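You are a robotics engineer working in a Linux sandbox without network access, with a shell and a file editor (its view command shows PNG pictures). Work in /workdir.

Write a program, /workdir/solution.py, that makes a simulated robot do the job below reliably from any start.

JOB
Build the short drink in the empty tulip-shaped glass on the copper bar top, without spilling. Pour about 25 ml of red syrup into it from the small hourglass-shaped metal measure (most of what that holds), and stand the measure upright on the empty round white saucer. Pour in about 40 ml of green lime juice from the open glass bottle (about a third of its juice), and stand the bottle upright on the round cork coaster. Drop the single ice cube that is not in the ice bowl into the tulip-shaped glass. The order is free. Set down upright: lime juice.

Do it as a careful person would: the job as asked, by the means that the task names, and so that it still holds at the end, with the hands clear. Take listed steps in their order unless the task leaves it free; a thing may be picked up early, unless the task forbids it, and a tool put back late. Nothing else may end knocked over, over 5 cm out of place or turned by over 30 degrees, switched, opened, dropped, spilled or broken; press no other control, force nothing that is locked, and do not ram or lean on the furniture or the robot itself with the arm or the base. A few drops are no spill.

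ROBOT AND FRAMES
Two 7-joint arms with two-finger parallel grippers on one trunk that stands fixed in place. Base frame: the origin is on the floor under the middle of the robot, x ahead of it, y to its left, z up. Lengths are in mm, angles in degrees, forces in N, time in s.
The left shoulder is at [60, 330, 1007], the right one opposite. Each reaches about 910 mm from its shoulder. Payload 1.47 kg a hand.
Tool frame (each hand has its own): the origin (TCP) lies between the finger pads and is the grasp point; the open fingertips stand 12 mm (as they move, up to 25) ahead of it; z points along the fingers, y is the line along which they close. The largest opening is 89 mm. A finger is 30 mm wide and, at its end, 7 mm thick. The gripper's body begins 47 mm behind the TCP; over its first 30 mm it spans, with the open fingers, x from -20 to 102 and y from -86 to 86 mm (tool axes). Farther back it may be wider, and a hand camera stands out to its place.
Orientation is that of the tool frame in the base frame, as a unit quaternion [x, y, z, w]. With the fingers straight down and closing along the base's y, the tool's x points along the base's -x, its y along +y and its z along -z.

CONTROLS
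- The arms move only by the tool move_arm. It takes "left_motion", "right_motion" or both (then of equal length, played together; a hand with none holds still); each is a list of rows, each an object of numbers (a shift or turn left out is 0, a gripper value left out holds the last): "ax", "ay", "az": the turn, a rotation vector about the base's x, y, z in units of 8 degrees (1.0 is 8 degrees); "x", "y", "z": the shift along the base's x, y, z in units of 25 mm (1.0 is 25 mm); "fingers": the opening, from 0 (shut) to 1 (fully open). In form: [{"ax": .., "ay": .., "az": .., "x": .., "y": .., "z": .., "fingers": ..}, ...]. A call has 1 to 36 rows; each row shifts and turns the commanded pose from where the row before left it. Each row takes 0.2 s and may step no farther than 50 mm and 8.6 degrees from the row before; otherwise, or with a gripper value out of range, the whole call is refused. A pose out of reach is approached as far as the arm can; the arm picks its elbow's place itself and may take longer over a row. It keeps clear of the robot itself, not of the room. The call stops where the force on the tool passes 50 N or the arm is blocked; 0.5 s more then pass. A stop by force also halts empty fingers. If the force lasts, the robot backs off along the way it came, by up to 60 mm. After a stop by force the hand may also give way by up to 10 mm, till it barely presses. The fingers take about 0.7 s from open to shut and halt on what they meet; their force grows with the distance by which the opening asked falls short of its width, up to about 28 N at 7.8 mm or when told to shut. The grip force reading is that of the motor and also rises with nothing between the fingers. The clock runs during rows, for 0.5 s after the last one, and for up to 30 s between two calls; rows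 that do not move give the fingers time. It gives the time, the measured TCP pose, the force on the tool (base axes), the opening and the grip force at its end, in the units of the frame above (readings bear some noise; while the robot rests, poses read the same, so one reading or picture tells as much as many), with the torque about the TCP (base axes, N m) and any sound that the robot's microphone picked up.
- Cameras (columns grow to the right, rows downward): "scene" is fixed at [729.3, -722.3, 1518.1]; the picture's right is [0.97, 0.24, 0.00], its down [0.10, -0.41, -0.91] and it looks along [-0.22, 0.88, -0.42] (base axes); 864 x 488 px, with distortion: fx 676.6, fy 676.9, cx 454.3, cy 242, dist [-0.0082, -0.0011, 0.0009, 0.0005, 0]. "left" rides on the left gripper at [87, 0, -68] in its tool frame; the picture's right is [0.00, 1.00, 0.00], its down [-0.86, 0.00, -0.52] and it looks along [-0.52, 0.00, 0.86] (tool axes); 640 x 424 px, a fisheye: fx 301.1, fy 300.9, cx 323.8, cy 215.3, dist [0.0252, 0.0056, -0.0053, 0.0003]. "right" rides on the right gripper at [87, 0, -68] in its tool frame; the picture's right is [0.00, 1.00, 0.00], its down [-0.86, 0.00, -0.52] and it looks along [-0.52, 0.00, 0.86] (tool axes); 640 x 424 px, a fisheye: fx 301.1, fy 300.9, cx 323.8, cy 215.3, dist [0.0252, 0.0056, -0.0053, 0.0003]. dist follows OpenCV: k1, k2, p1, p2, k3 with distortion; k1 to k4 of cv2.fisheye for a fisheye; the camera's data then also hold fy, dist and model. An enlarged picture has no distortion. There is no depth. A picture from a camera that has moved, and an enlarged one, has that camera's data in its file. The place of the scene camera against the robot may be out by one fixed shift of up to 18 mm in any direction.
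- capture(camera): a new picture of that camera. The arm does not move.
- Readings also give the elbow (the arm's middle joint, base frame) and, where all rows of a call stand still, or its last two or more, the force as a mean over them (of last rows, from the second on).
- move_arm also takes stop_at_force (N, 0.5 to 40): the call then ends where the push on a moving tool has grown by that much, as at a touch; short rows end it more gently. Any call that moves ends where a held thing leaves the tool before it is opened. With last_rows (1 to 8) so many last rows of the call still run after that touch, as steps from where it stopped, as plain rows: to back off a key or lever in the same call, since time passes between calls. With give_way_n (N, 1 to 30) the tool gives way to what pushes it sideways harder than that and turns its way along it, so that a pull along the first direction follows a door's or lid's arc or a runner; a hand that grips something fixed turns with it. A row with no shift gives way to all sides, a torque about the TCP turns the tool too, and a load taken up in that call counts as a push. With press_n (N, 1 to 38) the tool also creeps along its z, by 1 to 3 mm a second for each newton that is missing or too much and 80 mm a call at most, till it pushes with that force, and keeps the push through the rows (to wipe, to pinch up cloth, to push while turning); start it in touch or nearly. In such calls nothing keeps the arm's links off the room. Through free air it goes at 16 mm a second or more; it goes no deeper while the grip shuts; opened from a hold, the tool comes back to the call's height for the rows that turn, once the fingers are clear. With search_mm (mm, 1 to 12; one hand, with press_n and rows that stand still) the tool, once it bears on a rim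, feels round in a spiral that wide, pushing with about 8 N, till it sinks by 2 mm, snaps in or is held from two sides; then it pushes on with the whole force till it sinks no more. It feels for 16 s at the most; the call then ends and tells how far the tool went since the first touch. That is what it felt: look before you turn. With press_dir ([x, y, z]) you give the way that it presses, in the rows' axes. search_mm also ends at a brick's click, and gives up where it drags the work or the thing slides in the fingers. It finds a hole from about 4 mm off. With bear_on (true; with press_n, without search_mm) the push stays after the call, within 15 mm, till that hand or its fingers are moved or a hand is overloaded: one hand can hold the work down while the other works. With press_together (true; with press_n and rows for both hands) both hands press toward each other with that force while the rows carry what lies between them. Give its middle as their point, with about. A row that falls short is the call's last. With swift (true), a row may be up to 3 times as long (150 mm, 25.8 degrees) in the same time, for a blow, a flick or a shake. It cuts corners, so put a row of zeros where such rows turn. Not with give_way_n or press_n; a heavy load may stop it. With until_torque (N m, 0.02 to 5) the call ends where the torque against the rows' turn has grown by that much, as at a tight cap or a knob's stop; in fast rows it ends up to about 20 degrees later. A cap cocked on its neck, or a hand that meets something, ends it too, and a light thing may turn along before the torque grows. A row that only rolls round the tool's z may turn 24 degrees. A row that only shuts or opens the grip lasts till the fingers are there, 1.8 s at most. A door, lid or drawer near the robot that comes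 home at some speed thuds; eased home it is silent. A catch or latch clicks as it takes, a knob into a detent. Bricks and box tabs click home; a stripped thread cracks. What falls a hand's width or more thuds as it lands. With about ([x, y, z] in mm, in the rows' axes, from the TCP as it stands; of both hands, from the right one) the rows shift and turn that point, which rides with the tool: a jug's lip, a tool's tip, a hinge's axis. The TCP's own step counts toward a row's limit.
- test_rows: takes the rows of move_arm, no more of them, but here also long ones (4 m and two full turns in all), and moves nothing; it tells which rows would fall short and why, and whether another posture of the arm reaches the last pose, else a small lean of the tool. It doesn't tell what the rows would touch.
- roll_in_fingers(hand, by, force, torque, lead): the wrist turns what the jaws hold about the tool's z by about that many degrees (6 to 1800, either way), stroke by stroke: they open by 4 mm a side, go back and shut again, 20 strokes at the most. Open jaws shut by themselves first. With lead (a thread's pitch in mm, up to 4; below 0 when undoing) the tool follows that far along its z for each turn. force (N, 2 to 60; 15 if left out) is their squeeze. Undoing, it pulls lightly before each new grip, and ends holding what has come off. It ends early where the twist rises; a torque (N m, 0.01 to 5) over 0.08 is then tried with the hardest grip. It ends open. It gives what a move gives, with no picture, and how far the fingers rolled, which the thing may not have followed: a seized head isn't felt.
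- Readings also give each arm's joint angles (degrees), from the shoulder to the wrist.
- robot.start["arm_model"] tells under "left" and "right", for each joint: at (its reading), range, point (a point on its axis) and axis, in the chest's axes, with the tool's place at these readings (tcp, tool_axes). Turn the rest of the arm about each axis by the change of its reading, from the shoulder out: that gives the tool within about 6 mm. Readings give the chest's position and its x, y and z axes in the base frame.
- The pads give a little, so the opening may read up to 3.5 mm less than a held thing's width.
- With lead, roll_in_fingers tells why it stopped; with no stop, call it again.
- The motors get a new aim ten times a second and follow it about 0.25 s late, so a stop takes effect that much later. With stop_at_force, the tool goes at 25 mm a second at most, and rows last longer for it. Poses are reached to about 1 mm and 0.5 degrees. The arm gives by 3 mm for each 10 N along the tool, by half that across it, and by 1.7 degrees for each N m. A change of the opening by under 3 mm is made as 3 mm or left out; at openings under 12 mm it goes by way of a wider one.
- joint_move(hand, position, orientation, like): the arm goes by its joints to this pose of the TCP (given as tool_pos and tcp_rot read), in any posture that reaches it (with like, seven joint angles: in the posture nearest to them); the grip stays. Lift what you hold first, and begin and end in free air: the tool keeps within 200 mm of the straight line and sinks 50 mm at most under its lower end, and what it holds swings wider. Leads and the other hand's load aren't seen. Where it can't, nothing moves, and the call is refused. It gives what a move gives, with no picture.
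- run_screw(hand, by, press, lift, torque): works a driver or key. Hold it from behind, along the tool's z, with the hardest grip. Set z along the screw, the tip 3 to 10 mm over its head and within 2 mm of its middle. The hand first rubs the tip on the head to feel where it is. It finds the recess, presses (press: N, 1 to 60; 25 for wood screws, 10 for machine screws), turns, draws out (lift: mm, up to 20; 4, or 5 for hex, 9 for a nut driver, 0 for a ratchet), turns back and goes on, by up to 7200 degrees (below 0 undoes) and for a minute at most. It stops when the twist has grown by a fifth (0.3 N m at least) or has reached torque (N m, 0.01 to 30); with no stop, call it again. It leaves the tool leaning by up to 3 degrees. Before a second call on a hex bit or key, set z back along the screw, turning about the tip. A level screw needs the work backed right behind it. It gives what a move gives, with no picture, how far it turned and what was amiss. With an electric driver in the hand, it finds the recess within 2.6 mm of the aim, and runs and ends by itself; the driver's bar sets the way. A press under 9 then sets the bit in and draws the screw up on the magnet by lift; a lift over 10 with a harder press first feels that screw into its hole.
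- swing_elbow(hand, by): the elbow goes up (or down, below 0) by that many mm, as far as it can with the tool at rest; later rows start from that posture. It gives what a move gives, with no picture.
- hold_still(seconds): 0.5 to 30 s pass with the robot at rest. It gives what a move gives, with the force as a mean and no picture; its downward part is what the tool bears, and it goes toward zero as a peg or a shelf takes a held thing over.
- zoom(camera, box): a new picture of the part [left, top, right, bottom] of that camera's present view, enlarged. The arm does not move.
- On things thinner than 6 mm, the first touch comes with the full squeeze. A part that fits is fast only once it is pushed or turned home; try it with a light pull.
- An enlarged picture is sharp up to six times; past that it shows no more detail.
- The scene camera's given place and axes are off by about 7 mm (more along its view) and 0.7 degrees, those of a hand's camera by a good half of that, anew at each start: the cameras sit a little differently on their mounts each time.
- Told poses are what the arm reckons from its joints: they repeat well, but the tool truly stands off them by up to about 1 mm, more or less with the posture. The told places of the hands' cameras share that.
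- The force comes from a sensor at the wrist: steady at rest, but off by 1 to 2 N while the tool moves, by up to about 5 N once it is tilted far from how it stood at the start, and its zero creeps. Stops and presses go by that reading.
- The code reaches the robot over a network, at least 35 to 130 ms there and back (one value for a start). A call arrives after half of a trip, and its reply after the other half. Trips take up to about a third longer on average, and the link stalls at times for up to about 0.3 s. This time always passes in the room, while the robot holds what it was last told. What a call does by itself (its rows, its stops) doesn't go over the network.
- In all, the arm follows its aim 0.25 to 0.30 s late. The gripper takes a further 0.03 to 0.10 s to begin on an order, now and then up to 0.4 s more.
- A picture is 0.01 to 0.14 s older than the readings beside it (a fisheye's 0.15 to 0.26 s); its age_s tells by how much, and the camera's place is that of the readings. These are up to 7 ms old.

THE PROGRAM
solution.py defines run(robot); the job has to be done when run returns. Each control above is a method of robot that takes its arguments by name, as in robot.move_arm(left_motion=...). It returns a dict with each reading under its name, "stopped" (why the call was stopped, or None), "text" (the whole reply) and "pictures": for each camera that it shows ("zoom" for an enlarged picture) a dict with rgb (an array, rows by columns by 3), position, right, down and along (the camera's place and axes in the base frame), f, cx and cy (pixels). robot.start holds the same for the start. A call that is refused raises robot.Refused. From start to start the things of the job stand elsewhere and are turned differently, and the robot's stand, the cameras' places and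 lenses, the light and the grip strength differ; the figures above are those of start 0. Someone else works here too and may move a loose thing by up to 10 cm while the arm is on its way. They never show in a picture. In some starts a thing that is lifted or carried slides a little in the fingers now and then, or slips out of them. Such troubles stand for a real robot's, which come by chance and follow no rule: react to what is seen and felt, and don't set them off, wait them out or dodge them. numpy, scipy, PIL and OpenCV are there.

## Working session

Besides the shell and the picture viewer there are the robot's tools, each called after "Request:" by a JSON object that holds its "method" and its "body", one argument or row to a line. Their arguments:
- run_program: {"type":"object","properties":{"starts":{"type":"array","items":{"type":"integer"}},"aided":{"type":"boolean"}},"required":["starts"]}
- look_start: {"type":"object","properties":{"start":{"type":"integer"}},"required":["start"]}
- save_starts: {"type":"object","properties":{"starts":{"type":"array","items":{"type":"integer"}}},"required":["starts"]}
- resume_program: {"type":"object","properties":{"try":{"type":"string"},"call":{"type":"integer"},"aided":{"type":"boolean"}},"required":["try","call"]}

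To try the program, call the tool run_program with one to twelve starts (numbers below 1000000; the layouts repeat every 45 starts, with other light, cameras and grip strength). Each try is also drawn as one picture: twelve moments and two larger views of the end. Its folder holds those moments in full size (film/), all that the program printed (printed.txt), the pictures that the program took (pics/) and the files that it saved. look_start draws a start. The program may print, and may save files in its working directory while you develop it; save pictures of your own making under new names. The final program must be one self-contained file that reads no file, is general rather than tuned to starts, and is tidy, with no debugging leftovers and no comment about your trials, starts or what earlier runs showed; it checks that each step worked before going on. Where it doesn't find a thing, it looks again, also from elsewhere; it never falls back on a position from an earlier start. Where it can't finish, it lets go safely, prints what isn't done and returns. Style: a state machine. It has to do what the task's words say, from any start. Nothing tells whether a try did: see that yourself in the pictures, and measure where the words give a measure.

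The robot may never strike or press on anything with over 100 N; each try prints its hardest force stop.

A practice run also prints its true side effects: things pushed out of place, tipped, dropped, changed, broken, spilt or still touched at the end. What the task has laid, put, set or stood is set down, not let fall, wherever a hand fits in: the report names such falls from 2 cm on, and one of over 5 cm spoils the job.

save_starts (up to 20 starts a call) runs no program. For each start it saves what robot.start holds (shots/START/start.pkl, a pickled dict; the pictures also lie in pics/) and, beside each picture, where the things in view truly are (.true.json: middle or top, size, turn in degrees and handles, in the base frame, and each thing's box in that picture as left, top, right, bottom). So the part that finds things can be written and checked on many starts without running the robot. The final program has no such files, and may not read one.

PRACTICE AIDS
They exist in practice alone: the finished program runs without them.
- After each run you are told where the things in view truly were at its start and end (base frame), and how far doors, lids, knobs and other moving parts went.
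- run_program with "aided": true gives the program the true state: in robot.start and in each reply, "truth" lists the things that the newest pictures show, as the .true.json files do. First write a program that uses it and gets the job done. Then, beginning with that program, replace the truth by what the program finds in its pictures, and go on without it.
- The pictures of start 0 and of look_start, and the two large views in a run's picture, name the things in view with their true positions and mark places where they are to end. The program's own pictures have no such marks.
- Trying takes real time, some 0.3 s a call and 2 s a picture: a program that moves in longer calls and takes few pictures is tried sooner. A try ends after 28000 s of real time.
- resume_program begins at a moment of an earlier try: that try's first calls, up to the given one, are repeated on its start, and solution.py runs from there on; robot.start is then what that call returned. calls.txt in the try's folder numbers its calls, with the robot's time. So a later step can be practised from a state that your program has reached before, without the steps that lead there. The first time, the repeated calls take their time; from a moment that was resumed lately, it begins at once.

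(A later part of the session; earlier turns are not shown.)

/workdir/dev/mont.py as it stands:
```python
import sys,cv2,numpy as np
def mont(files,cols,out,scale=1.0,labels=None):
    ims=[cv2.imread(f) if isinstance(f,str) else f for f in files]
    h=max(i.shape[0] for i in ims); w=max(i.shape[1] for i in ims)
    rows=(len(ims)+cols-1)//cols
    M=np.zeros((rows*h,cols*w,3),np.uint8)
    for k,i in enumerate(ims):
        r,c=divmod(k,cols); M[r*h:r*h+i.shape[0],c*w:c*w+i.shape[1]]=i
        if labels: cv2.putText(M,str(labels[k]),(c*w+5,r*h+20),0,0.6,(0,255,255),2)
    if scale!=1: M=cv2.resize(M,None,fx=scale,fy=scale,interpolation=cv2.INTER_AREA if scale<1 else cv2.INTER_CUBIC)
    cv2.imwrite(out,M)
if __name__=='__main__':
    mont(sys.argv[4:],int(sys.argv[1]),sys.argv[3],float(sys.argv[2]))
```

```bash
cd /workdir; cat parts/e_rig.py parts/f_view.py parts/g_survey.py
```

```text
# ---------------------------------------------------------------- moving the robot

CAMERA_AT = np.array([87.0, 0.0, -68.0])
CAMERA_DIP = 31.0       # the hand camera looks this much below the fingers
CAMERA_AXES = np.array([[0.0, 1.0, 0.0], [-0.857, 0.0, -0.515], [-0.515, 0.0, 0.857]])    # right, down, along


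@dataclass(frozen=True)
class Pace:
    """Limits of a move; a degree of turn counts for `lever` mm."""
    speed: float
    acceleration: float
    lever: float


BRISK, CAREFUL, BRIMFUL = Pace(200.0, 600.0, 6.0), Pace(70.0, 250.0, 4.0), Pace(130.0, 150.0, 5.0)


def joint_route(arm, room, start, goal, opening, barred):
    """Postures that lead from start to goal by free, straight joint moves, wide of the barred ones."""
    ends = room.spare(arm, np.array([start, goal]), opening)
    least = min(ends.min() - 1.0, 0.0)

    def price(a, b, steps=24):
        a, b = np.broadcast_arrays(a, b)
        postures = a[:, None] + np.linspace(0, 1, steps)[:, None] * (b - a)[:, None]
        spare = room.spare(arm, postures, opening)
        for q in barred:
            wide = 0.8 * min(np.linalg.norm(q - start), np.linalg.norm(q - goal), 0.7)
            spare[np.linalg.norm(postures - q, axis=-1) < wide] = -np.inf
        length = np.linalg.norm((b - a) * [1.5, 1.5, 1.0, 1.0, 0.5, 0.6, 0.3], axis=1)
        return np.where(spare.min(1) > least, length * (1 + 6.0 * np.exp(-np.maximum(spare, -50.0) / 15.0).mean(1)) + 0.1, np.inf)

    for spread in (0.3, 0.5, 0.8):
        share = arm.rng.choice([0.0, 0.25, 0.5, 0.75, 1.0], (500, 1))
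        vias = start + share * (goal - start) + arm.rng.normal(0, spread, (500, 7)) * arm.rng.uniform(0.2, 1, (500, 1))
        vias = np.clip(vias, arm.low + 0.15, arm.high - 0.15)
        vias = np.r_[[start, goal], vias[room.spare(arm, vias, opening) > 20.0][:200]]
        out, home = price(start, vias), price(vias, goal)
        out[0] = home[1] = 0.0
        apart = np.linalg.norm(vias[:, None] - vias, axis=-1)
        first, last = np.unravel_index(np.argsort((out[:, None] + apart + home).ravel())[:300], apart.shape)
        total = out[first] + np.where(first == last, 0.0, price(vias[first], vias[last])) + home[last]
        for i in np.argsort(total)[:10]:
            route = np.array([start, vias[first[i]], vias[last[i]], goal])
            if np.isfinite(total[i]) and np.isfinite(price(route[:-1], route[1:], 160)).all():
                return route
    return None


class Rig:
    """The robot with its latest readings, and moves that are smooth and checked."""

    ROW_TIME, MOST_ROWS = 0.2, 36

    def __init__(self, robot):
        self.robot, self.state, self.rng = robot, dict(robot.start), np.random.default_rng(0)
        chest = np.array(robot.start["chest position"])
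        self.arms = {hand: Arm(robot.start["arm_model"][hand], chest, self.rng) for hand in HANDS}

    def call(self, control, **arguments):
        try:
            reply = getattr(self.robot, control)(**arguments)
        except self.robot.Refused as refusal:
            raise Trouble(f"{control} was refused: {refusal}")
        self.state.update(reply)
        return reply

    def pose(self, hand):
        return np.array(self.state[f"{hand}_tool_pos"]), Rotation.from_quat(self.state[f"{hand}_tcp_rot"]).as_matrix()

    def joints(self, hand):
        return np.radians(self.state[f"{hand}_joint angles"])

    def opening(self, hand):
        return self.state[f"{hand}_grip_width"]

    def outline(self, hand):
        return self.arms[hand].outline(self.joints(hand))

    def weight(self, hand, seconds=2.0):
        """The downward force on the tool, with the sensor's offset."""
        return -self.call("hold_still", seconds=seconds)[f"{hand}_mean force"][2]

    def play(self, hand, places, rots, **options):
        """One row to each of these tool poses; tells why the call stopped, if it did."""
        place, rot = self.pose(hand)
        shifts = np.diff(np.r_[[place], places], axis=0) / 25.0
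        turns = turn_between(np.r_[[rot], rots[:-1]], rots) / 8.0
        rows = [dict(zip(("x", "y", "z", "ax", "ay", "az"), row)) for row in np.c_[shifts, turns].tolist()]
        return self.call("move_arm", **{f"{hand}_motion": rows}, **options)["stopped"]

    def glide(self, hand, places, rots, pace):
        """Moves through these tool poses, easing in at the start and out at the end."""
        place, rot = self.pose(hand)
        places, rots = np.r_[[place], places], np.r_[[rot], rots]
        shifts, turns = np.diff(places, axis=0), turn_between(rots[:-1], rots[1:])
        marks = np.r_[0, np.cumsum(np.sqrt((shifts ** 2 + (pace.lever * turns) ** 2).sum(1)) + 1e-6)]
        parts = int(marks[-1] * 1.5 / pace.speed / (self.ROW_TIME * self.MOST_ROWS)) + 1
        length = marks[-1] / parts
        seconds = max(1.5 * length / pace.speed, np.sqrt(6.0 * length / pace.acceleration))
        s = np.linspace(0, 1, int(np.clip(np.ceil(seconds / self.ROW_TIME), 1, self.MOST_ROWS)) + 1)[1:]
        for part in range(parts):
            at = np.interp((part + s * s * (3 - 2 * s)) * length, marks, np.arange(len(marks)))
            leg = np.minimum(at.astype(int), len(shifts) - 1)
            share = (at - leg)[:, None]
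            path = places[leg] + share * shifts[leg], turn(share * turns[leg]) @ rots[leg]
            stopped = self.play(hand, *path)
            place, rot = self.pose(hand)
            if stopped or np.linalg.norm(place - path[0][-1]) > 5.0 or np.linalg.norm(turn_between(rot, path[1][-1])) > 3.0:
                raise Trouble(f"the {hand} arm did not get through: {stopped or 'out of reach'}")

    def shift(self, hand, by, pace):
        place, rot = self.pose(hand)
        self.glide(hand, [place + by], [rot], pace)

    def fingers(self, hand, *openings):
        """Takes the fingers through these openings, one to a row."""
        rows = [{"fingers": float(np.clip(opening / MAX_OPENING, 0, 1))} for opening in openings]
        self.call("move_arm", **{f"{hand}_motion": rows})

    def travel(self, hand, goal, room):
        """Takes the empty hand to a posture, by short joint moves along a free route."""
        arm, barred = self.arms[hand], []
        for _ in range(6):
            route = joint_route(arm, room, self.joints(hand), goal, self.opening(hand), barred)
            if route is None:
                break
            stops = [a + share * (b - a) for a, b in zip(route, route[1:])
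                     for share in np.linspace(0, 1, int(np.ceil(np.abs((b - a) / self.JOINT_STEP).max())) + 1)[1:]]
            for q in [q for q in stops[:-1] if abs(q[1]) > np.radians(7.0)] + stops[-1:]:
                if self.joint_step(hand, q) > 45.0:
                    barred.append(q)
                    break
            else:
                return
        raise Trouble(f"no free way for the {hand} arm")

    JOINT_STEP = np.radians([30.0, 30.0, 30.0, 30.0, 40.0, 40.0, 60.0])

    def joint_step(self, hand, q):
        """One joint move; tells how far the arm ends from the posture that was asked for."""
        arm = self.arms[hand]
        points, _, place, rot = arm.forward(q)
        try:
            stopped = self.call("joint_move", hand=hand, position=place.tolist(), like=np.degrees(q).tolist(),
                                orientation=Rotation.from_matrix(rot).as_quat().tolist())["stopped"]
        except Trouble:
            return np.inf
        if stopped:
            raise Trouble(f"the {hand} arm was stopped: {stopped}")
        reached = self.joints(hand)
        return max(np.linalg.norm(arm.forward(reached)[0] - points, axis=1).max(), 60.0 * np.abs(reached - q).max())


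def camera_postures(arm, room, q, eyes, gaze_yaw, gaze_pitch, roll, cost):
    """Free postures, the best first, that put the hand's camera at one of these places and directions."""
    rot = turn(roll[:, None] * heading(gaze_yaw, gaze_pitch)) @ tool_axes(gaze_yaw, gaze_pitch - CAMERA_DIP)
    place = eyes - rot @ CAMERA_AT
    plans, planner = Batch(cost=cost, eye=eyes, opening=np.full(len(cost), MAX_OPENING)), Planner(arm, room)
    plans = Batch.join([planner.postures(plans, place, rot, room, near) for near in (None, q)])
    if len(plans):
        play = np.minimum(plans["q"] - arm.low, arm.high - plans["q"]).min(1)
        plans["cost"] = (plans["cost"] + np.linalg.norm(plans["q"] - q, axis=1) + np.exp((0.2 - play) / 0.15)
                         + arm.cramp(plans["q"])
                         + 3.0 * np.exp(-room.spare(arm, plans["q"], MAX_OPENING) / 20.0))
    return plans.best(5)
# ---------------------------------------------------------------- pictures

class View:
    """A picture with the place and lens of its camera, and the parts of it that the robot hides."""

    def __init__(self, picture, camera, balls):
        self.camera, self.rgb = camera, picture["rgb"]
        self.told = np.array(picture["position"]), np.array([picture[axis] for axis in ("right", "down", "along")])
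        self.position, self.axes = self.told
        self.focal = np.array([picture["f"], picture.get("fy", picture["f"])])
        self.centre = np.array([picture["cx"], picture["cy"]])
        self.fisheye = picture.get("model") == "fisheye"
        self.dist = np.array(picture.get("dist", np.zeros(5)), float)
        self.logs = np.log(self.rgb.astype(np.float32) + 12.0)
        self.balls = balls
        self.clear = self.clear_of(balls)

    def mount(self, error):
        """Corrects the told pose by a turn (degrees) and a shift, both in the camera's own axes."""
        position, axes = self.told
        self.position, self.axes = position + error[3:] @ axes, turn(error[:3]).T @ axes
        return self

    def project(self, points):
        local = (points - self.position) @ self.axes.T
        off = np.maximum(np.hypot(local[..., 0], local[..., 1]), 1e-9)
        if self.fisheye:
            angle = np.minimum(np.arctan2(off, local[..., 2]), 1.5)
            reach = angle * np.polyval(np.r_[self.dist[3::-1], 1.0], angle * angle)
        else:
            slope = np.minimum(off / np.maximum(local[..., 2], 1e-9), 2.0)
            reach = slope * np.polyval(np.r_[self.dist[1::-1], 1.0], slope * slope)
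        return local[..., :2] * (reach / off)[..., None] * self.focal + self.centre

    def rays(self, pixels):
        """Directions of pixels in the camera's own axes."""
        flat = (pixels - self.centre) / self.focal
        angle = reach = np.maximum(np.linalg.norm(flat, axis=-1, keepdims=True), 1e-9)
        for _ in range(5 * self.fisheye):
            angle = reach / np.polyval(np.r_[self.dist[3::-1], 1.0], angle * angle)
        angle = angle if self.fisheye else np.arctan(reach)
        return np.concatenate([flat * np.sin(angle) / reach, np.cos(angle)], -1)

    def on_plane(self, rays, height=0.0):
        rays = rays @ self.axes
        return self.position + rays * (TABLE + height - self.position[2]) / rays[..., 2:]

    def clear_of(self, balls):
        """1 where the picture shows the room, 0 where one of these balls or the edge of the lens hides it."""
        rows, columns = self.rgb.shape[:2]
        rays = self.rays(np.stack(np.meshgrid(np.arange(0.5, columns, 2), np.arange(0.5, rows, 2)), -1))
        local = (balls[:, :3] - self.position) @ self.axes.T
        away = np.linalg.norm(local, axis=1)
        outside = away > balls[:, 3] + 5.0
        limits = np.sqrt(1 - (balls[outside, 3] / away[outside]) ** 2)
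        clear = (rays @ unit(local[outside]).T < limits).all(-1) & (rays[..., 2] > np.cos(np.radians(58.0)))
        if self.camera in HANDS:
            clear &= rays[..., 1] < 0.6 * rays[..., 2]      # the body of the gripper
        return cv2.resize(clear.astype(np.float32), (columns, rows))

    def sample(self, image, points):
        """Values of an image of this view at points in the room; 0 outside of it."""
        pixels = self.project(points).astype(np.float32)
        return cv2.remap(image, pixels.reshape(len(pixels), -1, 2), None, cv2.INTER_LINEAR).reshape(
            points.shape[:-1] + image.shape[2:])


def blur(image, sigma):
    return cv2.GaussianBlur(image, (0, 0), sigma)


def edge_field(logs):
    """Edges as vectors at twice the angle of their normal, nearly 1 long where they stand out."""
    logs = blur(logs, 0.6)
    across, along = cv2.Sobel(logs, -1, 0, 1, scale=0.125), cv2.Sobel(logs, -1, 1, 0, scale=0.125)
    parts = across ** 2 - along ** 2, 2 * across * along, across ** 2 + along ** 2
    tensor = blur(np.stack([part.mean(-1) for part in parts], -1), 0.8)
    return tensor[..., :2] / (tensor[..., 2] + 0.7 * blur(tensor[..., 2], 3.5) + 0.016 ** 2)[..., None]


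def plane_grid(low, high, cell):
    """Points on the bar top; x grows with the row and y with the column."""
    return on_table(np.stack(np.meshgrid(*(np.arange(a, b, cell) for a, b in zip(low, high)), indexing="ij"), -1))


def mount_errors(views):
    """How each hand camera sits off its told pose, from the pattern of the bar top seen from many places."""
    cell, half, reach = 1.5, 16, 10
    grid = plane_grid((TABLE_FRONT, -650.0), (1050.0, 650.0), cell)
    errors, sizes = np.zeros((2, 6)), np.array([0.4, 0.4, 0.4, 4.0, 4.0, 4.0])
    for _ in range(2):
        patterns, merits, sightings = [], [], []
        for view in views:
            view.mount(errors[HANDS.index(view.camera)])
            grey = view.sample(view.logs.mean(-1), grid)
            pattern = blur(grey, 1.0) - blur(grey, 4.0)
            patterns.append(pattern / np.sqrt(blur(pattern ** 2, 5.0) + 1e-5))
            bare = view.sample(view.clear, grid) * (np.abs(pattern) < 0.12)
            whole = cv2.erode(bare, np.ones((2 * half + 1, 2 * half + 1))) > 0.99
            merits.append(whole * unit(view.position - grid)[..., 2])
        margin = half + reach
        for row, column in itertools.product(*(range(margin, size - margin, 20) for size in grid.shape[:2])):
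            merit = np.array([merit[row, column] for merit in merits])
            first, *others = np.argsort(-merit)[:max((merit > 0.55).sum(), 1)]
            patch = patterns[first][row - half:row + half + 1, column - half:column + half + 1]
            for other in others:
                window = patterns[other][row - margin:row + margin + 1, column - margin:column + margin + 1]
                match, shift = peak(cv2.matchTemplate(window, patch, cv2.TM_CCOEFF_NORMED))
                if match > 0.55:
                    spot = grid[row, column]
                    sightings += [(first, spot), (other, spot + np.r_[cell * (shift - reach), 0.0])]
        if len(sightings) < 60:
            raise Trouble("the bar top shows too little pattern")
        index, spots = (np.array(part) for part in zip(*sightings))
        rays = {i: (spots[index == i] - view.position) @ view.axes.T for i, view in enumerate(views)}

        def misfit(x):
            for i, view in enumerate(views):
                spots[index == i] = view.mount(x.reshape(2, 6)[HANDS.index(view.camera)]).on_plane(rays[i])
            return np.r_[(spots[::2] - spots[1::2])[:, :2].ravel(), (x.reshape(2, 6) / sizes).ravel()]

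        for scale in (3.0, 0.7):
            fit = optimize.least_squares(misfit, errors.ravel(), loss="cauchy", f_scale=scale)
            errors = fit.x.reshape(2, 6)
    return dict(zip(HANDS, errors))


def peak(scores):
    """The highest score and its place, to a fraction of a cell."""
    index = np.array(np.unravel_index(np.argmax(scores), scores.shape))
    top, place = scores[tuple(index)], index.astype(float)
    for axis, step in enumerate(np.eye(scores.ndim, dtype=int)):
        if 0 < index[axis] < scores.shape[axis] - 1:
            before, after = scores[tuple(index - step)], scores[tuple(index + step)]
            place[axis] += (after - before) / (4 * top - 2 * before - 2 * after + 1e-9)
    return float(top), place


def outline_match(view, name, feet, rots):
    """How well a picture shows the lines of a thing in each of these nearby poses, and what share of them is in sight."""
    foot, rot = feet[len(feet) // 2], rots[len(rots) // 2]
    points, directions = SHAPES[name].lines((view.position - foot) @ rot)
    spots = foot + points @ rot.T
    run = view.project(spots + 0.1 * directions @ rot.T) - view.project(spots)
    twice = 2 * np.arctan2(-run[:, 1], run[:, 0])
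    shrink = min(1.0, FINE * np.linalg.norm(spots.mean(0) - view.position) / view.focal[0])
    edges = cv2.resize(edge_field(cv2.resize(view.logs, None, fx=shrink, fy=shrink, interpolation=cv2.INTER_AREA)),
                       view.clear.shape[::-1])
    seen = view.sample(view.clear, spots[None])[0] > 0.99
    if not seen.any():
        return np.zeros(len(feet)), 0.0
    found = view.sample(edges, feet[:, None] + points[seen] @ np.swapaxes(rots, 1, 2))
    return (found[..., 0] * np.cos(twice[seen]) + found[..., 1] * np.sin(twice[seen])).mean(1), seen.mean()


def fit_pose(views, name, pose_of, spans):
    """The parameters, within these (reach, step) spans, of the pose that the pictures show best, and its match."""
    axes = [step * np.arange(-round(reach / step), round(reach / step) + 1) for reach, step in spans]
    grid = np.stack(np.meshgrid(*axes, indexing="ij"), -1)
    matches, shares = zip(*(outline_match(view, name, *pose_of(grid.reshape(-1, len(spans)))) for view in views))
    match, index = peak((np.dot(shares, matches) / max(sum(shares), 0.3)).reshape(grid.shape[:-1]))
    return grid.reshape(-1, len(spans))[0] + index * [step for _, step in spans], match


def fit_standing(views, name, foot, yaw=0.0, reach=9.0, yaw_reach=12.0):
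    """The foot and the turn of a thing that stands near this place, and how well the pictures show it there."""
    def pose_of(x):
        return foot + x * [1.0, 1.0, 0.0], turn((yaw + x[:, 2:]) * UP)

    x, match = fit_pose(views, name, pose_of, [(reach, 1.0), (reach, 1.0), (yaw_reach * (name == "cube"), 3.0)])
    return foot + x * [1.0, 1.0, 0.0], yaw + x[2], match
FINE = 1.2
# ---------------------------------------------------------------- what stands on the bar top

class Sweep:
    """Lays the edges of many views on level planes; they add up only at the height where they truly are."""

    CELL, LOW, SHAPE = 2.0, np.array([280.0, -780.0]), (400, 790)
    HEIGHTS = np.arange(0.0, 270.0, 4.0)

    def __init__(self, views):
        self.views, self.layers, self.corners = views, [], []
        for view in views:
            grid = plane_grid(view.position[:2] - 680.0, view.position[:2] + 680.0, self.CELL)
            clear = cv2.erode(view.sample(view.clear, grid), np.ones((3, 3))) > 0.99
            left, top, width, height = cv2.boundingRect(clear.astype(np.uint8))
            grid, clear = (part[top:top + height + 1, left:left + width + 1] for part in (grid, clear))
            edges = edge_field(view.sample(view.logs, grid))
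            self.layers.append(np.dstack([edges, np.ones(clear.shape, np.float32)]) * clear[..., None])
            self.corners.append(grid[0, 0, :2])

    def _mapping(self, i, height):
        eye = self.views[i].position
        scale = (eye[2] - TABLE) / (eye[2] - TABLE - height)
        offset = (eye[:2] + (self.LOW - eye[:2]) * scale - self.corners[i]) / self.CELL
        return np.array([[scale, 0.0, offset[1]], [0.0, scale, offset[0]]])

    def _laid(self, layer, i, height):
        return cv2.warpAffine(layer, self._mapping(i, height), self.SHAPE[::-1], flags=cv2.INTER_LINEAR | cv2.WARP_INVERSE_MAP)

    def total(self, height):
        """The sum of the edges on this plane, and the number of views that show each spot."""
        total = sum(self._laid(layer, i, height) for i, layer in enumerate(self.layers))
        return total[..., :2], total[..., 2]

    def rings(self, height, radius):
        """How clearly a level ring of this size shows round each spot."""
        edges, count = self.total(height)
        reach = int(radius / self.CELL) + 4
        x, y = np.mgrid[-reach:reach + 1, -reach:reach + 1] * self.CELL
        band, twice = np.exp(-((np.hypot(x, y) - radius) / 2.0) ** 2), 2 * np.arctan2(y, x)
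        return sum(cv2.filter2D(edges[..., i] / (count + 2.0), -1, band * wave(twice) / band.sum())
                   for i, wave in enumerate((np.cos, np.sin)))

    def agreement(self):
        """For each height, how well the views agree on edges; each edge counts only where it fits best."""
        strengths, counts = [], []
        for height in self.HEIGHTS:
            edges, count = self.total(height)
            counts.append(count.astype(np.uint8))
            strengths.append(np.linalg.norm(edges, axis=-1) / np.sqrt(count + 2.0))
        rivals = []
        for i, layer in enumerate(self.layers):
            best = np.zeros(layer.shape[:2], np.float32)
            for height, strength in zip(self.HEIGHTS, strengths):
                np.maximum(best, cv2.warpAffine(strength, self._mapping(i, height), best.shape[::-1]), out=best)
            rivals.append(np.dstack([layer[..., :2], best]))
        for height, strength, count in zip(self.HEIGHTS, strengths, counts):
            laid = (self._laid(layer, i, height) for i, layer in enumerate(rivals))
            edges = sum(part[..., :2] * (strength > 0.85 * part[..., 2])[..., None] for part in laid)
            strength[:] = np.linalg.norm(edges, axis=-1) / np.sqrt(count + 2.0)
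        return np.array(strengths), np.array(counts)
```

```bash
cd /workdir; cat dev/env.py dev/x_common.py dev/x_shoot.py dev/build.py dev/offplan.py
```

```text
import pickle,sys,time,glob; sys.path.insert(0,'/workdir/dev')
for f in sorted(glob.glob('/workdir/parts/*.py')): exec(compile(open(f).read(),f,'exec'))
from mont import mont
np.set_printoptions(precision=1,suppress=True,linewidth=180)
NAMES={'glass':'tulip glass','measure':'spirit measure','bottle':'lime juice bottle','cube':'ice cube','coaster':'coaster','saucer':'saucer'}
def shots(run): return pickle.load(open(f'/workdir/runs/{run}/shots.pkl','rb'))
def surveyed(run): return pickle.load(open(f'/workdir/runs/{run}/survey.pkl','rb'))
def true_heights(T,m=3):
    H=np.zeros((len(Room.GRID[0]),len(Room.GRID[1])))
    for k,t in T.items():
        if isinstance(k,tuple) and t.get('foot_top_z',[0,0])[1]>TABLE:
            c=t['centre']; r=max(t['size'][:2])/2
            H=np.maximum(H,(t['foot_top_z'][1]-TABLE)*(np.hypot(Room.GRID[0][:,None]-c[0],Room.GRID[1]-c[1])<r+m))
    return H
def true_things(T): return {k:np.r_[T[v]['centre'][:2],T[v]['foot_top_z'][0]] for k,v in NAMES.items()}
_ARMS={}
def arms_of(st):
    if not _ARMS: _ARMS.update({h:Arm(st['arm_model'][h],np.array(st['chest position']),np.random.default_rng(0)) for h in HANDS})
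    return _ARMS
def to_view(s,arms):
    balls=[]
    for h in HANDS:
        c,r,_,_=arms[h].body(s['joints'][h],s.get('openings',{}).get(h,89.))
        if h==s['hand']:
            p,R=s['pose']; hb,hr=hand_balls(s.get('openings',{}).get(h,89.)); c[len(Arm.LINKS):]=p+hb@R.T
            keep=np.ones(len(r),bool); keep[len(Arm.LINKS):len(Arm.LINKS)+2]=False; c,r=c[keep],r[keep]
        balls.append(np.c_[c,r+2])
    return View(s,s['hand'],np.concatenate(balls))
def load_views(run):
    views,T,st=surveyed(run); arms=arms_of(st)
    return [to_view(s,arms) for s in views],T,st
import os
def calibrated(run):
    V,T,st=load_views(run); f=f'/workdir/runs/{run}/mount.pkl'
    if not os.path.exists(f): pickle.dump(mount_errors(V),open(f,'wb'))
    E=pickle.load(open(f,'rb'))
    return [v.mount(E[v.camera]) for v in V],T,st,E
import pickle, time
NAMES = {'glass':'tulip glass','measure':'spirit measure','bottle':'lime juice bottle','cube':'ice cube','coaster':'coaster','saucer':'saucer'}
LOG = open('log.txt', 'w'); T0 = time.time()
np.set_printoptions(precision=1, suppress=True, linewidth=200)
def log(*a):
    print('%5.0f' % (time.time()-T0), *a, file=LOG, flush=True)
TRUTH = {}; HELD = []
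def note_truth(r):
    for t in r.get('truth', []):
        key = t['name'] if t['name'] in NAMES.values() else (t['name'], round(t['centre'][0], -1), round(t['centre'][1], -1))
        if key == 'ice cube' and t['centre'][2] > 975 and t['centre'][1] < -700: continue
        if key in NAMES.values() and key in TRUTH and np.linalg.norm(np.subtract(t['centre'], TRUTH[key]['centre'])) > 1.5 and key not in HELD: log('   MOVED', NCALL, key, TRUTH[key]['centre'], t['centre'])
        TRUTH[key] = t
_call = Rig.call
NCALL = [0]
def call(self, control, **k):
    r = _call(self, control, **k); note_truth(r); NCALL[0] += 1
    extra = [x for x in r['text'].split('\n') if x and not x.startswith(('right_', 'chest', 'left_', 'clock', 'left joints allow', 'right joints allow')) and control not in ('capture', 'zoom')]
    extra = [x[:150] for x in extra if 'as much as was asked' not in x]
    if extra: log('   #', NCALL[0], control, extra)
    return r
Rig.call = call
def true_room():
    things = {k: np.r_[TRUTH[v]['centre'][:2], TRUTH[v]['foot_top_z'][0]] for k, v in NAMES.items()}
    H = np.zeros((len(Room.GRID[0]), len(Room.GRID[1])))
    for k, t in TRUTH.items():
        if isinstance(k, tuple) and t.get('foot_top_z', [0, 0])[1] > TABLE:
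            c = t['centre']; r = max(t['size'][:2])/2
            H = np.maximum(H, (t['foot_top_z'][1]-TABLE)*(np.hypot(Room.GRID[0][:, None]-c[0], Room.GRID[1]-c[1]) < r+3))
    return Room(Room.field_of(H), things, TRUTH['ice cube']['yaw'])
def survey(rig, xs=(330, 490, 660), ys=(140, 420)):
    H = np.zeros((len(Room.GRID[0]), len(Room.GRID[1]))); H[Room.GRID[0] > TABLE_FRONT] = 260
    field = Room.field_of(H); views = []
    def go(hand, eye, pitch, yaw=None):
        arm = rig.arms[hand]; n = 200; rng = rig.rng
        room = Room(field, {}, other=rig.outline(OTHER[hand]))
        off = rng.normal(0, 1, (n, 6))*rng.uniform(0, 1, (n, 1))
        y0 = bearing(eye-arm.shoulder)*0.5 if yaw is None else yaw
        p = camera_postures(arm, room, rig.joints(hand), eye+off[:, :3]*[25, 25, 15], y0+off[:, 3]*20, pitch+off[:, 4]*6, off[:, 5]*8, 0.3*(off**2).sum(1))
        if not len(p): log('no posture', hand, eye); return False
        try: rig.travel(hand, p['q'][0], room)
        except Trouble as e: log('view failed', eye, e); return False
        if 0: log('view', hand, eye, p['eye'][0], np.degrees(p['q'][0]), 'got', np.degrees(rig.joints(hand)), 'c%.1f' % p['cost'][0], '%.0fs' % (time.time()-t), NCALL)
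        return True
    def snap(hand):
        pic = rig.call('capture', camera=hand)['pictures'][hand]
        views.append(dict(pic, hand=hand, pose=rig.pose(hand), joints={h: rig.joints(h) for h in HANDS}, truth={k: TRUTH.get(v) for k, v in NAMES.items()}))
    for hand in HANDS:
        views.append(dict(rig.robot.start['pictures'][hand], hand=hand, pose=rig.pose(hand), joints={h: rig.joints(h) for h in HANDS}))
    EYES = [(300, 490), (290, 280), (310, 70), (450, 170), (600, 60), (740, 160), (590, 280), (730, 400), (610, 520), (460, 380), (440, 620)]
    SIDE = dict(left=1, right=-1)
    for hand in sorted(HANDS, key=lambda h: -SIDE[h]*rig.pose(h)[0][1]):
        x, y = EYES[0]
        if go(hand, np.array([x, SIDE[hand]*y, 1380.]), 72): snap(hand)
    for hand in HANDS:
        s = SIDE[hand]
        for x, y in EYES[1:]:
            if go(hand, np.array([x, s*y, 1370.]), np.interp(x, [300, 740], [72, 90])): snap(hand)
        if go(hand, np.array([330, s*520, 1480.]), 62, -s*40): snap(hand)
    return views
_js = Rig.joint_step; STEPS = []
def joint_step(self, hand, q):
    q0 = self.joints(hand); ok = _js(self, hand, q); arm = self.arms[hand]; STEPS.append((hand, q0, q, self.joints(hand), self.joints(OTHER[hand]), ok))
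    d = np.linalg.norm(arm.forward(self.joints(hand))[0]-arm.forward(q)[0], axis=1).max()
    if ok > 15: log('   step', NCALL, hand, 'from', np.degrees(q0), 'to', np.degrees(q), 'got', np.degrees(self.joints(hand)), 'off %.0f %.0f' % (d, ok))
    return ok
Rig.joint_step = joint_step
_jr = joint_route
def joint_route(arm, room, start, goal, opening, barred):
    r = _jr(arm, room, start, goal, opening, barred)
    if r is None: log('   no route', np.degrees(start), np.degrees(goal), room.spare(arm, np.array([start, goal]), opening))
    return r
def zoom_at(rig, cam, point, half):
    pic = rig.robot.start['pictures'][cam]
    if cam == 'scene':
        X = np.array([pic['right'], pic['down'], pic['along']]) @ (point-pic['position'])
        u, v = pic['f']*X[:2]/X[2]+[pic['cx'], pic['cy']]
    else:
        p, R = rig.pose(cam); X = CAMERA_AXES @ (R.T @ (point-p)-CAMERA_AT)
        r = np.hypot(*X[:2]); u, v = pic['f']*np.arctan2(r, X[2])*X[:2]/r+[pic['cx'], pic['cy']]
    r = half*pic['f']/np.linalg.norm(X); h, w = pic['rgb'].shape[:2]
    try: return rig.call('zoom', camera=cam, box=np.clip([u-r, v-r, u+r, v+r], 0, [w, h, w, h]).tolist())['pictures']['zoom']
    except Trouble as e: log(e)

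def tr(name):
    t = TRUTH[NAMES[name]]; return name, t['centre'], 'tilt', t['tilt']

SHOTS = []
def shoot(rig, tag, hand, pic=None, **k):
    pic = rig.call('capture', camera=hand)['pictures'][hand] if pic is None else pic
    SHOTS.append(dict(pic, tag=tag, hand=hand, pose=rig.pose(hand) if hand in HANDS else None, joints={h: rig.joints(h) for h in HANDS}, openings={h: rig.opening(h) for h in HANDS}, truth={k: TRUTH.get(v) for k, v in NAMES.items()}, **k))

def in_hand(rig, hand, plan, v):
    p, R = rig.pose(hand); t = TRUTH[NAMES[v]]
    return R.T@(t['centre']-p)-held_points(plan, SHAPES[v].height/2*UP[None])[0, 0], 'tilt', t['tilt'], 'open', rig.opening(hand)

def run(robot):
    try: run2(robot)
    except Exception: import traceback; log(traceback.format_exc()[-600:])
    finally: pickle.dump(SHOTS, open('shots.pkl', 'wb')); pickle.dump(STEPS, open('steps.pkl', 'wb'))

import sys,glob
# usage: build.py [dev files...]  -> solution.py
parts=[p for p in sorted(glob.glob('parts/*.py'))]
skip=[a[1:] for a in sys.argv[1:] if a.startswith('-')]
src=''.join(open(p).read().rstrip('\n')+'\n\n\n' for p in parts if p.split('/')[1][0] not in skip).rstrip('\n')+'\n'
for f in sys.argv[1:]:
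    if not f.startswith('-'): src+='\n\n'+open(f).read()
open('solution.py','w').write(src); compile(src,'solution.py','exec'); print(len(src.split('\n')),'lines')
import sys,time,pickle; sys.path.insert(0,'dev')
for f in ['a_head','b_things','c_arm','d_plan']: exec(open(f'parts/{f}.py').read())
from lay import truth
NAMES={'glass':'tulip glass','measure':'spirit measure','bottle':'lime juice bottle','cube':'ice cube','coaster':'coaster','saucer':'saucer'}
CLUT=[(438,390,33,156),(438,390,50,197),(489,486,29,165),(489,486,10,196),(525,-288,29,165),(525,-288,10,196),(406,516,36,172),(472,-182,42,70),(666,-156,51,154),(627,485,51,154),(515,-420,47,175),(450,-535,43,128),(665,-375,41,120),(418,-310,60,14),(531,643,100,50),(460,-660,50,250),(630,-635,35,156)]
def layout(s):
    L=truth(s); off=np.array([t for t in L if t['name']=='mint sprig'][0]['centre'][:2])-[438,390]
    at={k:on_table([t for t in L if t['name']==v][0]['centre'][:2]) for k,v in NAMES.items()}
    return at,[(np.array(c[:2])+off,c[2],c[3]) for c in CLUT],[t for t in L if t['name']=='ice cube'][0]['yaw']
def heights(cl,m=3):
    H=np.zeros((len(Room.GRID[0]),len(Room.GRID[1])))
    for c,r,h in cl: H=np.maximum(H,h*(np.hypot(Room.GRID[0][:,None]-c[0],Room.GRID[1]-c[1])<r+m))
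    return H
def show(mv): return ' | '.join(f"{m.name[0]}{m.hand[0].upper()}{'P' if m.pours else ''}>{'S' if m.spot is None else m.spot[:2].astype(int)} w{m.plan['width'][0]:.0f} p{m.plan['pitch'][0]:.0f} c{m.plan['cost'][0]:.1f}"+(f" h{m.plan['stand_at'][0,2]-TABLE:.0f}" if m.name=='cube' else '') for m in mv or [])
if __name__=='__main__':
  rng=np.random.default_rng(0)
  d=pickle.load(open(f'shots/0/start.pkl','rb'))
  arms={h:Arm(d['arm_model'][h],np.array(d['chest position']),rng) for h in HANDS}
  for s in map(int,sys.argv[1:]):
    at,cl,cy=layout(s); t0=time.time()
    room=Room(Room.field_of(heights(cl)),at,cy)
    mv=plan_moves(arms,room,dict(left=None,right=None),['measure','bottle'],TASKS)
    print(f'{s:2d}',show(mv),'%.0fs'%(time.time()-t0),flush=True)
```

Request:
{"method": "run_program", "body": {
  "starts": [12,13,14,15,16,17],
  "aided": true
}}

```text
start 12: the program ran to its end; ended at 381 s after 223 calls; force stops 0; side effects: tulip tipped; spilled 40 ml or g; tulip was pushed out of place; something was spilt; picture: runs/031_start12/film.png
truly, at the start (base frame, mm): spirit measure middle [436.0, 208.0, 984.0], turned 136.0 degrees; tulip glass middle [528.0, -23.0, 995.0], turned 50.0 degrees; saucer middle [797.0, 153.0, 950.0], turned -65.0 degrees; lime juice bottle middle [571.0, 303.0, 1025.0], turned 121.0 degrees; coaster middle [782.0, -51.0, 943.0], turned 80.0 degrees; ice cube middle [468.0, 121.0, 952.0], turned 175.0 degrees; mint sprig middle [438.0, 340.0, 1106.0], turned 64.0 degrees; nozzle cap middle [525.0, -338.0, 1113.0], turned 90.0 degrees; juice cup middle [472.0, -232.0, 975.0], turned 90.0 degrees; long mocktail middle [438.0, 340.0, 1018.0], turned 90.0 degrees; bottle cap middle [406.0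, 466.0, 1106.0], turned 100.0 degrees; nozzle cap middle [489.0, 436.0, 1113.0], turned 90.0 degrees; hibiscus syrup bottle middle [525.0, -338.0, 1021.0], turned 90.0 degrees; cocktail strainer middle [418.0, -321.0, 947.0], turned 90.0 degrees; tin lid middle [666.0, -206.0, 1085.0], turned 118.0 degrees; glass bottle middle [406.0, 466.0, 1025.0], turned 100.0 degrees
truly, at the end (base frame, mm): spirit measure middle [798.0, 153.0, 990.0], turned 82.0 degrees; tulip glass middle [509.0, 72.0, 974.0], turned 16.0 degrees; saucer middle [797.0, 153.0, 950.0], turned -65.0 degrees; lime juice bottle middle [783.0, -49.0, 1030.0], turned 42.0 degrees; coaster middle [782.0, -51.0, 943.0], turned 80.0 degrees; ice cube middle [680.0, 136.0, 953.0], turned -34.0 degrees; bottle cap middle [406.0, 466.0, 1106.0], turned 100.0 degrees; nozzle cap middle [489.0, 436.0, 1113.0], turned 90.0 degrees; mint sprig middle [438.0, 340.0, 1106.0], turned 64.0 degrees; nozzle cap middle [525.0, -338.0, 1113.0], turned 90.0 degrees; glass bottle middle [406.0, 466.0, 1025.0], turned 100.0 degrees; shaker top middle [450.0, -585.0, 1004.0], turned 90.0 degrees; shaker tin middle [515.0, -470.0, 1027.0], turned 90.0 degrees; tea syrup bottle middle [489.0, 436.0, 1021.0], turned 90.0 degrees; tin lid middle [627.0, 435.0, 1085.0], turned 59.0 degrees; tea carafe middle [460.0, -710.0, 1065.0], turned 90.0 degrees
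truly, parts that move: tea cupboard drawer slides from 0 (shut) to 475 (open) mm: 0 at the start, 0 to 0 on the way, 0 at the end

start 13: the program ran to its end; ended at 213 s after 133 calls; force stops 0; side effects: bottle lime is still touched; picture: runs/031_start13/film.png
truly, at the start (base frame, mm): spirit measure middle [471.0, 224.0, 984.0], turned 91.0 degrees; tulip glass middle [497.0, 137.0, 995.0], turned -89.0 degrees; saucer middle [904.0, 175.0, 950.0], turned 14.0 degrees; lime juice bottle middle [558.0, 381.0, 1025.0], turned 105.0 degrees; coaster middle [692.0, 178.0, 943.0], turned 172.0 degrees; ice cube middle [593.0, 238.0, 952.0], turned -74.0 degrees; mint sprig middle [438.0, 490.0, 1106.0], turned 64.0 degrees; nozzle cap middle [525.0, -188.0, 1113.0], turned 90.0 degrees; juice cup middle [472.0, -82.0, 975.0], turned 90.0 degrees; hibiscus syrup bottle middle [525.0, -188.0, 1021.0], turned 90.0 degrees; cocktail strainer middle [418.0, -171.0, 947.0], turned 90.0 degrees; long mocktail middle [438.0, 490.0, 1018.0], turned 90.0 degrees; tin lid middle [666.0, -56.0, 1085.0], turned 118.0 degrees; bottle cap middle [406.0, 616.0, 1106.0], turned 100.0 degrees; nozzle cap middle [489.0, 586.0, 1113.0], turned 90.0 degrees; tea tin middle [666.0, -56.0, 1015.0], turned 118.0 degrees
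truly, at the end (base frame, mm): spirit measure middle [905.0, 174.0, 990.0], turned 135.0 degrees; tulip glass middle [497.0, 137.0, 995.0], turned -89.0 degrees; saucer middle [904.0, 175.0, 950.0], turned 14.0 degrees; lime juice bottle middle [566.0, 386.0, 1029.0], turned 103.0 degrees; coaster middle [692.0, 178.0, 943.0], turned 172.0 degrees; ice cube middle [593.0, 238.0, 952.0], turned -74.0 degrees; mint sprig middle [438.0, 490.0, 1106.0], turned 64.0 degrees; long mocktail middle [438.0, 490.0, 1018.0], turned 90.0 degrees; tin lid middle [627.0, 585.0, 1085.0], turned 59.0 degrees; nozzle cap middle [489.0, 586.0, 1113.0], turned 90.0 degrees; tea tin middle [627.0, 585.0, 1015.0], turned 59.0 degrees; tea syrup bottle middle [489.0, 586.0, 1021.0], turned 90.0 degrees; bottle cap middle [406.0, 616.0, 1106.0], turned 100.0 degrees; glass bottle middle [406.0, 616.0, 1025.0], turned 100.0 degrees; tea carafe middle [460.0, -560.0, 1065.0], turned 90.0 degrees; ginger slice middle [583.0, 715.0, 947.0], turned 33.0 degrees

start 14: the program ran to its end; ended at 303 s after 194 calls; force stops 0; side effects: none; picture: runs/031_start14/film.png
truly, at the start (base frame, mm): spirit measure middle [646.0, -30.0, 984.0], turned -64.0 degrees; tulip glass middle [524.0, 82.0, 995.0], turned -35.0 degrees; saucer middle [812.0, 188.0, 950.0], turned -7.0 degrees; lime juice bottle middle [423.0, 232.0, 1025.0], turned -121.0 degrees; coaster middle [847.0, 28.0, 943.0], turned -95.0 degrees; ice cube middle [382.0, -120.0, 952.0], turned -73.0 degrees; nozzle cap middle [525.0, -288.0, 1113.0], turned 90.0 degrees; hibiscus syrup bottle middle [525.0, -288.0, 1021.0], turned 90.0 degrees; shaker tin middle [515.0, -420.0, 1027.0], turned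 90.0 degrees; cocktail strainer middle [418.0, -271.0, 947.0], turned 90.0 degrees; shaker top middle [450.0, -535.0, 1004.0], turned 90.0 degrees; juice cup middle [472.0, -182.0, 975.0], turned 90.0 degrees; tin lid middle [666.0, -156.0, 1085.0], turned 118.0 degrees; cardamom jar middle [665.0, -375.0, 1000.0], turned 90.0 degrees; mint sprig middle [438.0, 390.0, 1106.0], turned 64.0 degrees; tea tin middle [666.0, -156.0, 1015.0], turned 118.0 degrees
truly, at the end (base frame, mm): spirit measure middle [808.0, 180.0, 990.0], turned 1.0 degrees; tulip glass middle [524.0, 82.0, 995.0], turned -35.0 degrees; saucer middle [812.0, 188.0, 950.0], turned -7.0 degrees; lime juice bottle middle [849.0, 27.0, 1030.0], turned 174.0 degrees; coaster middle [847.0, 28.0, 943.0], turned -95.0 degrees; bottle cap middle [406.0, 516.0, 1106.0], turned 100.0 degrees; nozzle cap middle [489.0, 486.0, 1113.0], turned 90.0 degrees; mint sprig middle [438.0, 390.0, 1106.0], turned 64.0 degrees; glass bottle middle [406.0, 516.0, 1025.0], turned 100.0 degrees; shaker top middle [450.0, -535.0, 1004.0], turned 90.0 degrees; tea carafe middle [460.0, -660.0, 1065.0], turned 90.0 degrees; tea syrup bottle middle [489.0, 486.0, 1021.0], turned 90.0 degrees; nozzle cap middle [525.0, -288.0, 1113.0], turned 90.0 degrees; shaker tin middle [515.0, -420.0, 1027.0], turned 90.0 degrees; tin lid middle [627.0, 485.0, 1085.0], turned 59.0 degrees; long mocktail middle [438.0, 390.0, 1018.0], turned 90.0 degrees

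start 15: the program ran to its end; ended at 314 s after 202 calls; force stops 0; side effects: none; picture: runs/031_start15/film.png
truly, at the start (base frame, mm): spirit measure middle [612.0, 333.0, 984.0], turned 158.0 degrees; tulip glass middle [559.0, 95.0, 995.0], turned -157.0 degrees; saucer middle [756.0, 224.0, 950.0], turned 150.0 degrees; lime juice bottle middle [403.0, 16.0, 1025.0], turned 136.0 degrees; coaster middle [762.0, 26.0, 943.0], turned -73.0 degrees; ice cube middle [474.0, 114.0, 952.0], turned -111.0 degrees; bottle cap middle [406.0, 516.0, 1106.0], turned 100.0 degrees; nozzle cap middle [489.0, 486.0, 1113.0], turned 90.0 degrees; nozzle cap middle [525.0, -288.0, 1113.0], turned 90.0 degrees; mint sprig middle [438.0, 390.0, 1106.0], turned 64.0 degrees; glass bottle middle [406.0, 516.0, 1025.0], turned 100.0 degrees; juice cup middle [472.0, -182.0, 975.0], turned 90.0 degrees; hibiscus syrup bottle middle [525.0, -288.0, 1021.0], turned 90.0 degrees; cocktail strainer middle [418.0, -271.0, 947.0], turned 90.0 degrees; tea syrup bottle middle [489.0, 486.0, 1021.0], turned 90.0 degrees; tin lid middle [666.0, -156.0, 1085.0], turned 118.0 degrees
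truly, at the end (base frame, mm): spirit measure middle [759.0, 225.0, 990.0], turned 125.0 degrees; tulip glass middle [559.0, 95.0, 995.0], turned -157.0 degrees; saucer middle [756.0, 224.0, 950.0], turned 150.0 degrees; lime juice bottle middle [763.0, 26.0, 1030.0], turned 142.0 degrees; coaster middle [762.0, 26.0, 943.0], turned -73.0 degrees; bottle cap middle [406.0, 516.0, 1106.0], turned 100.0 degrees; nozzle cap middle [489.0, 486.0, 1113.0], turned 90.0 degrees; mint sprig middle [438.0, 390.0, 1106.0], turned 64.0 degrees; glass bottle middle [406.0, 516.0, 1025.0], turned 100.0 degrees; shaker top middle [450.0, -535.0, 1004.0], turned 90.0 degrees; nozzle cap middle [525.0, -288.0, 1113.0], turned 90.0 degrees; tea syrup bottle middle [489.0, 486.0, 1021.0], turned 90.0 degrees; tea carafe middle [460.0, -660.0, 1065.0], turned 90.0 degrees; shaker tin middle [515.0, -420.0, 1027.0], turned 90.0 degrees; long mocktail middle [438.0, 390.0, 1018.0], turned 90.0 degrees; tin lid middle [627.0, 485.0, 1085.0], turned 59.0 degrees

start 16: the program ran to its end; ended at 344 s after 212 calls; force stops 0; side effects: none; picture: runs/031_start16/film.png
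truly, at the start (base frame, mm): spirit measure middle [562.0, 211.0, 984.0], turned -135.0 degrees; tulip glass middle [487.0, -58.0, 995.0], turned -65.0 degrees; saucer middle [866.0, 36.0, 950.0], turned -127.0 degrees; lime juice bottle middle [570.0, 314.0, 1025.0], turned 63.0 degrees; coaster middle [663.0, 102.0, 943.0], turned -105.0 degrees; ice cube middle [567.0, 76.0, 952.0], turned 136.0 degrees; mint sprig middle [438.0, 390.0, 1106.0], turned 64.0 degrees; nozzle cap middle [525.0, -288.0, 1113.0], turned 90.0 degrees; juice cup middle [472.0, -182.0, 975.0], turned 90.0 degrees; hibiscus syrup bottle middle [525.0, -288.0, 1021.0], turned 90.0 degrees; tin lid middle [666.0, -156.0, 1085.0], turned 118.0 degrees; cocktail strainer middle [418.0, -271.0, 947.0], turned 90.0 degrees; bottle cap middle [406.0, 516.0, 1106.0], turned 100.0 degrees; long mocktail middle [438.0, 390.0, 1018.0], turned 90.0 degrees; nozzle cap middle [489.0, 486.0, 1113.0], turned 90.0 degrees; tea tin middle [666.0, -156.0, 1015.0], turned 118.0 degrees
truly, at the end (base frame, mm): spirit measure middle [867.0, 35.0, 990.0], turned -168.0 degrees; tulip glass middle [487.0, -58.0, 995.0], turned -65.0 degrees; saucer middle [866.0, 36.0, 950.0], turned -127.0 degrees; lime juice bottle middle [666.0, 103.0, 1030.0], turned -44.0 degrees; coaster middle [663.0, 101.0, 943.0], turned -105.0 degrees; bottle cap middle [406.0, 516.0, 1106.0], turned 100.0 degrees; nozzle cap middle [489.0, 486.0, 1113.0], turned 90.0 degrees; mint sprig middle [438.0, 390.0, 1106.0], turned 64.0 degrees; glass bottle middle [406.0, 516.0, 1025.0], turned 100.0 degrees; shaker top middle [450.0, -535.0, 1004.0], turned 90.0 degrees; tea carafe middle [460.0, -660.0, 1065.0], turned 90.0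 degrees; nozzle cap middle [525.0, -288.0, 1113.0], turned 90.0 degrees; tea syrup bottle middle [489.0, 486.0, 1021.0], turned 90.0 degrees; shaker tin middle [515.0, -420.0, 1027.0], turned 90.0 degrees; tin lid middle [627.0, 485.0, 1085.0], turned 59.0 degrees; long mocktail middle [438.0, 390.0, 1018.0], turned 90.0 degrees

start 17: the program ran to its end; ended at 293 s after 202 calls; force stops 0; side effects: none; picture: runs/031_start17/film.png
truly, at the start (base frame, mm): spirit measure middle [569.0, 242.0, 984.0], turned -23.0 degrees; tulip glass middle [744.0, -3.0, 995.0], turned 101.0 degrees; saucer middle [758.0, 222.0, 950.0], turned 7.0 degrees; lime juice bottle middle [590.0, 77.0, 1025.0], turned -81.0 degrees; coaster middle [911.0, -55.0, 943.0], turned -95.0 degrees; ice cube middle [767.0, -87.0, 952.0], turned -160.0 degrees; mint sprig middle [588.0, 340.0, 1106.0], turned 64.0 degrees
truly, at the end (base frame, mm): spirit measure middle [756.0, 219.0, 990.0], turned -61.0 degrees; tulip glass middle [744.0, -3.0, 995.0], turned 101.0 degrees; saucer middle [758.0, 222.0, 950.0], turned 7.0 degrees; lime juice bottle middle [909.0, -56.0, 1030.0], turned -144.0 degrees; coaster middle [911.0, -55.0, 943.0], turned -95.0 degrees; ice cube middle [739.0, 2.0, 971.0], turned -177.0 degrees; bottle cap middle [556.0, 466.0, 1106.0], turned 100.0 degrees; mint sprig middle [588.0, 340.0, 1106.0], turned 64.0 degrees; nozzle cap middle [639.0, 436.0, 1113.0], turned 90.0 degrees; glass bottle middle [556.0, 466.0, 1025.0], turned 100.0 degrees
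```

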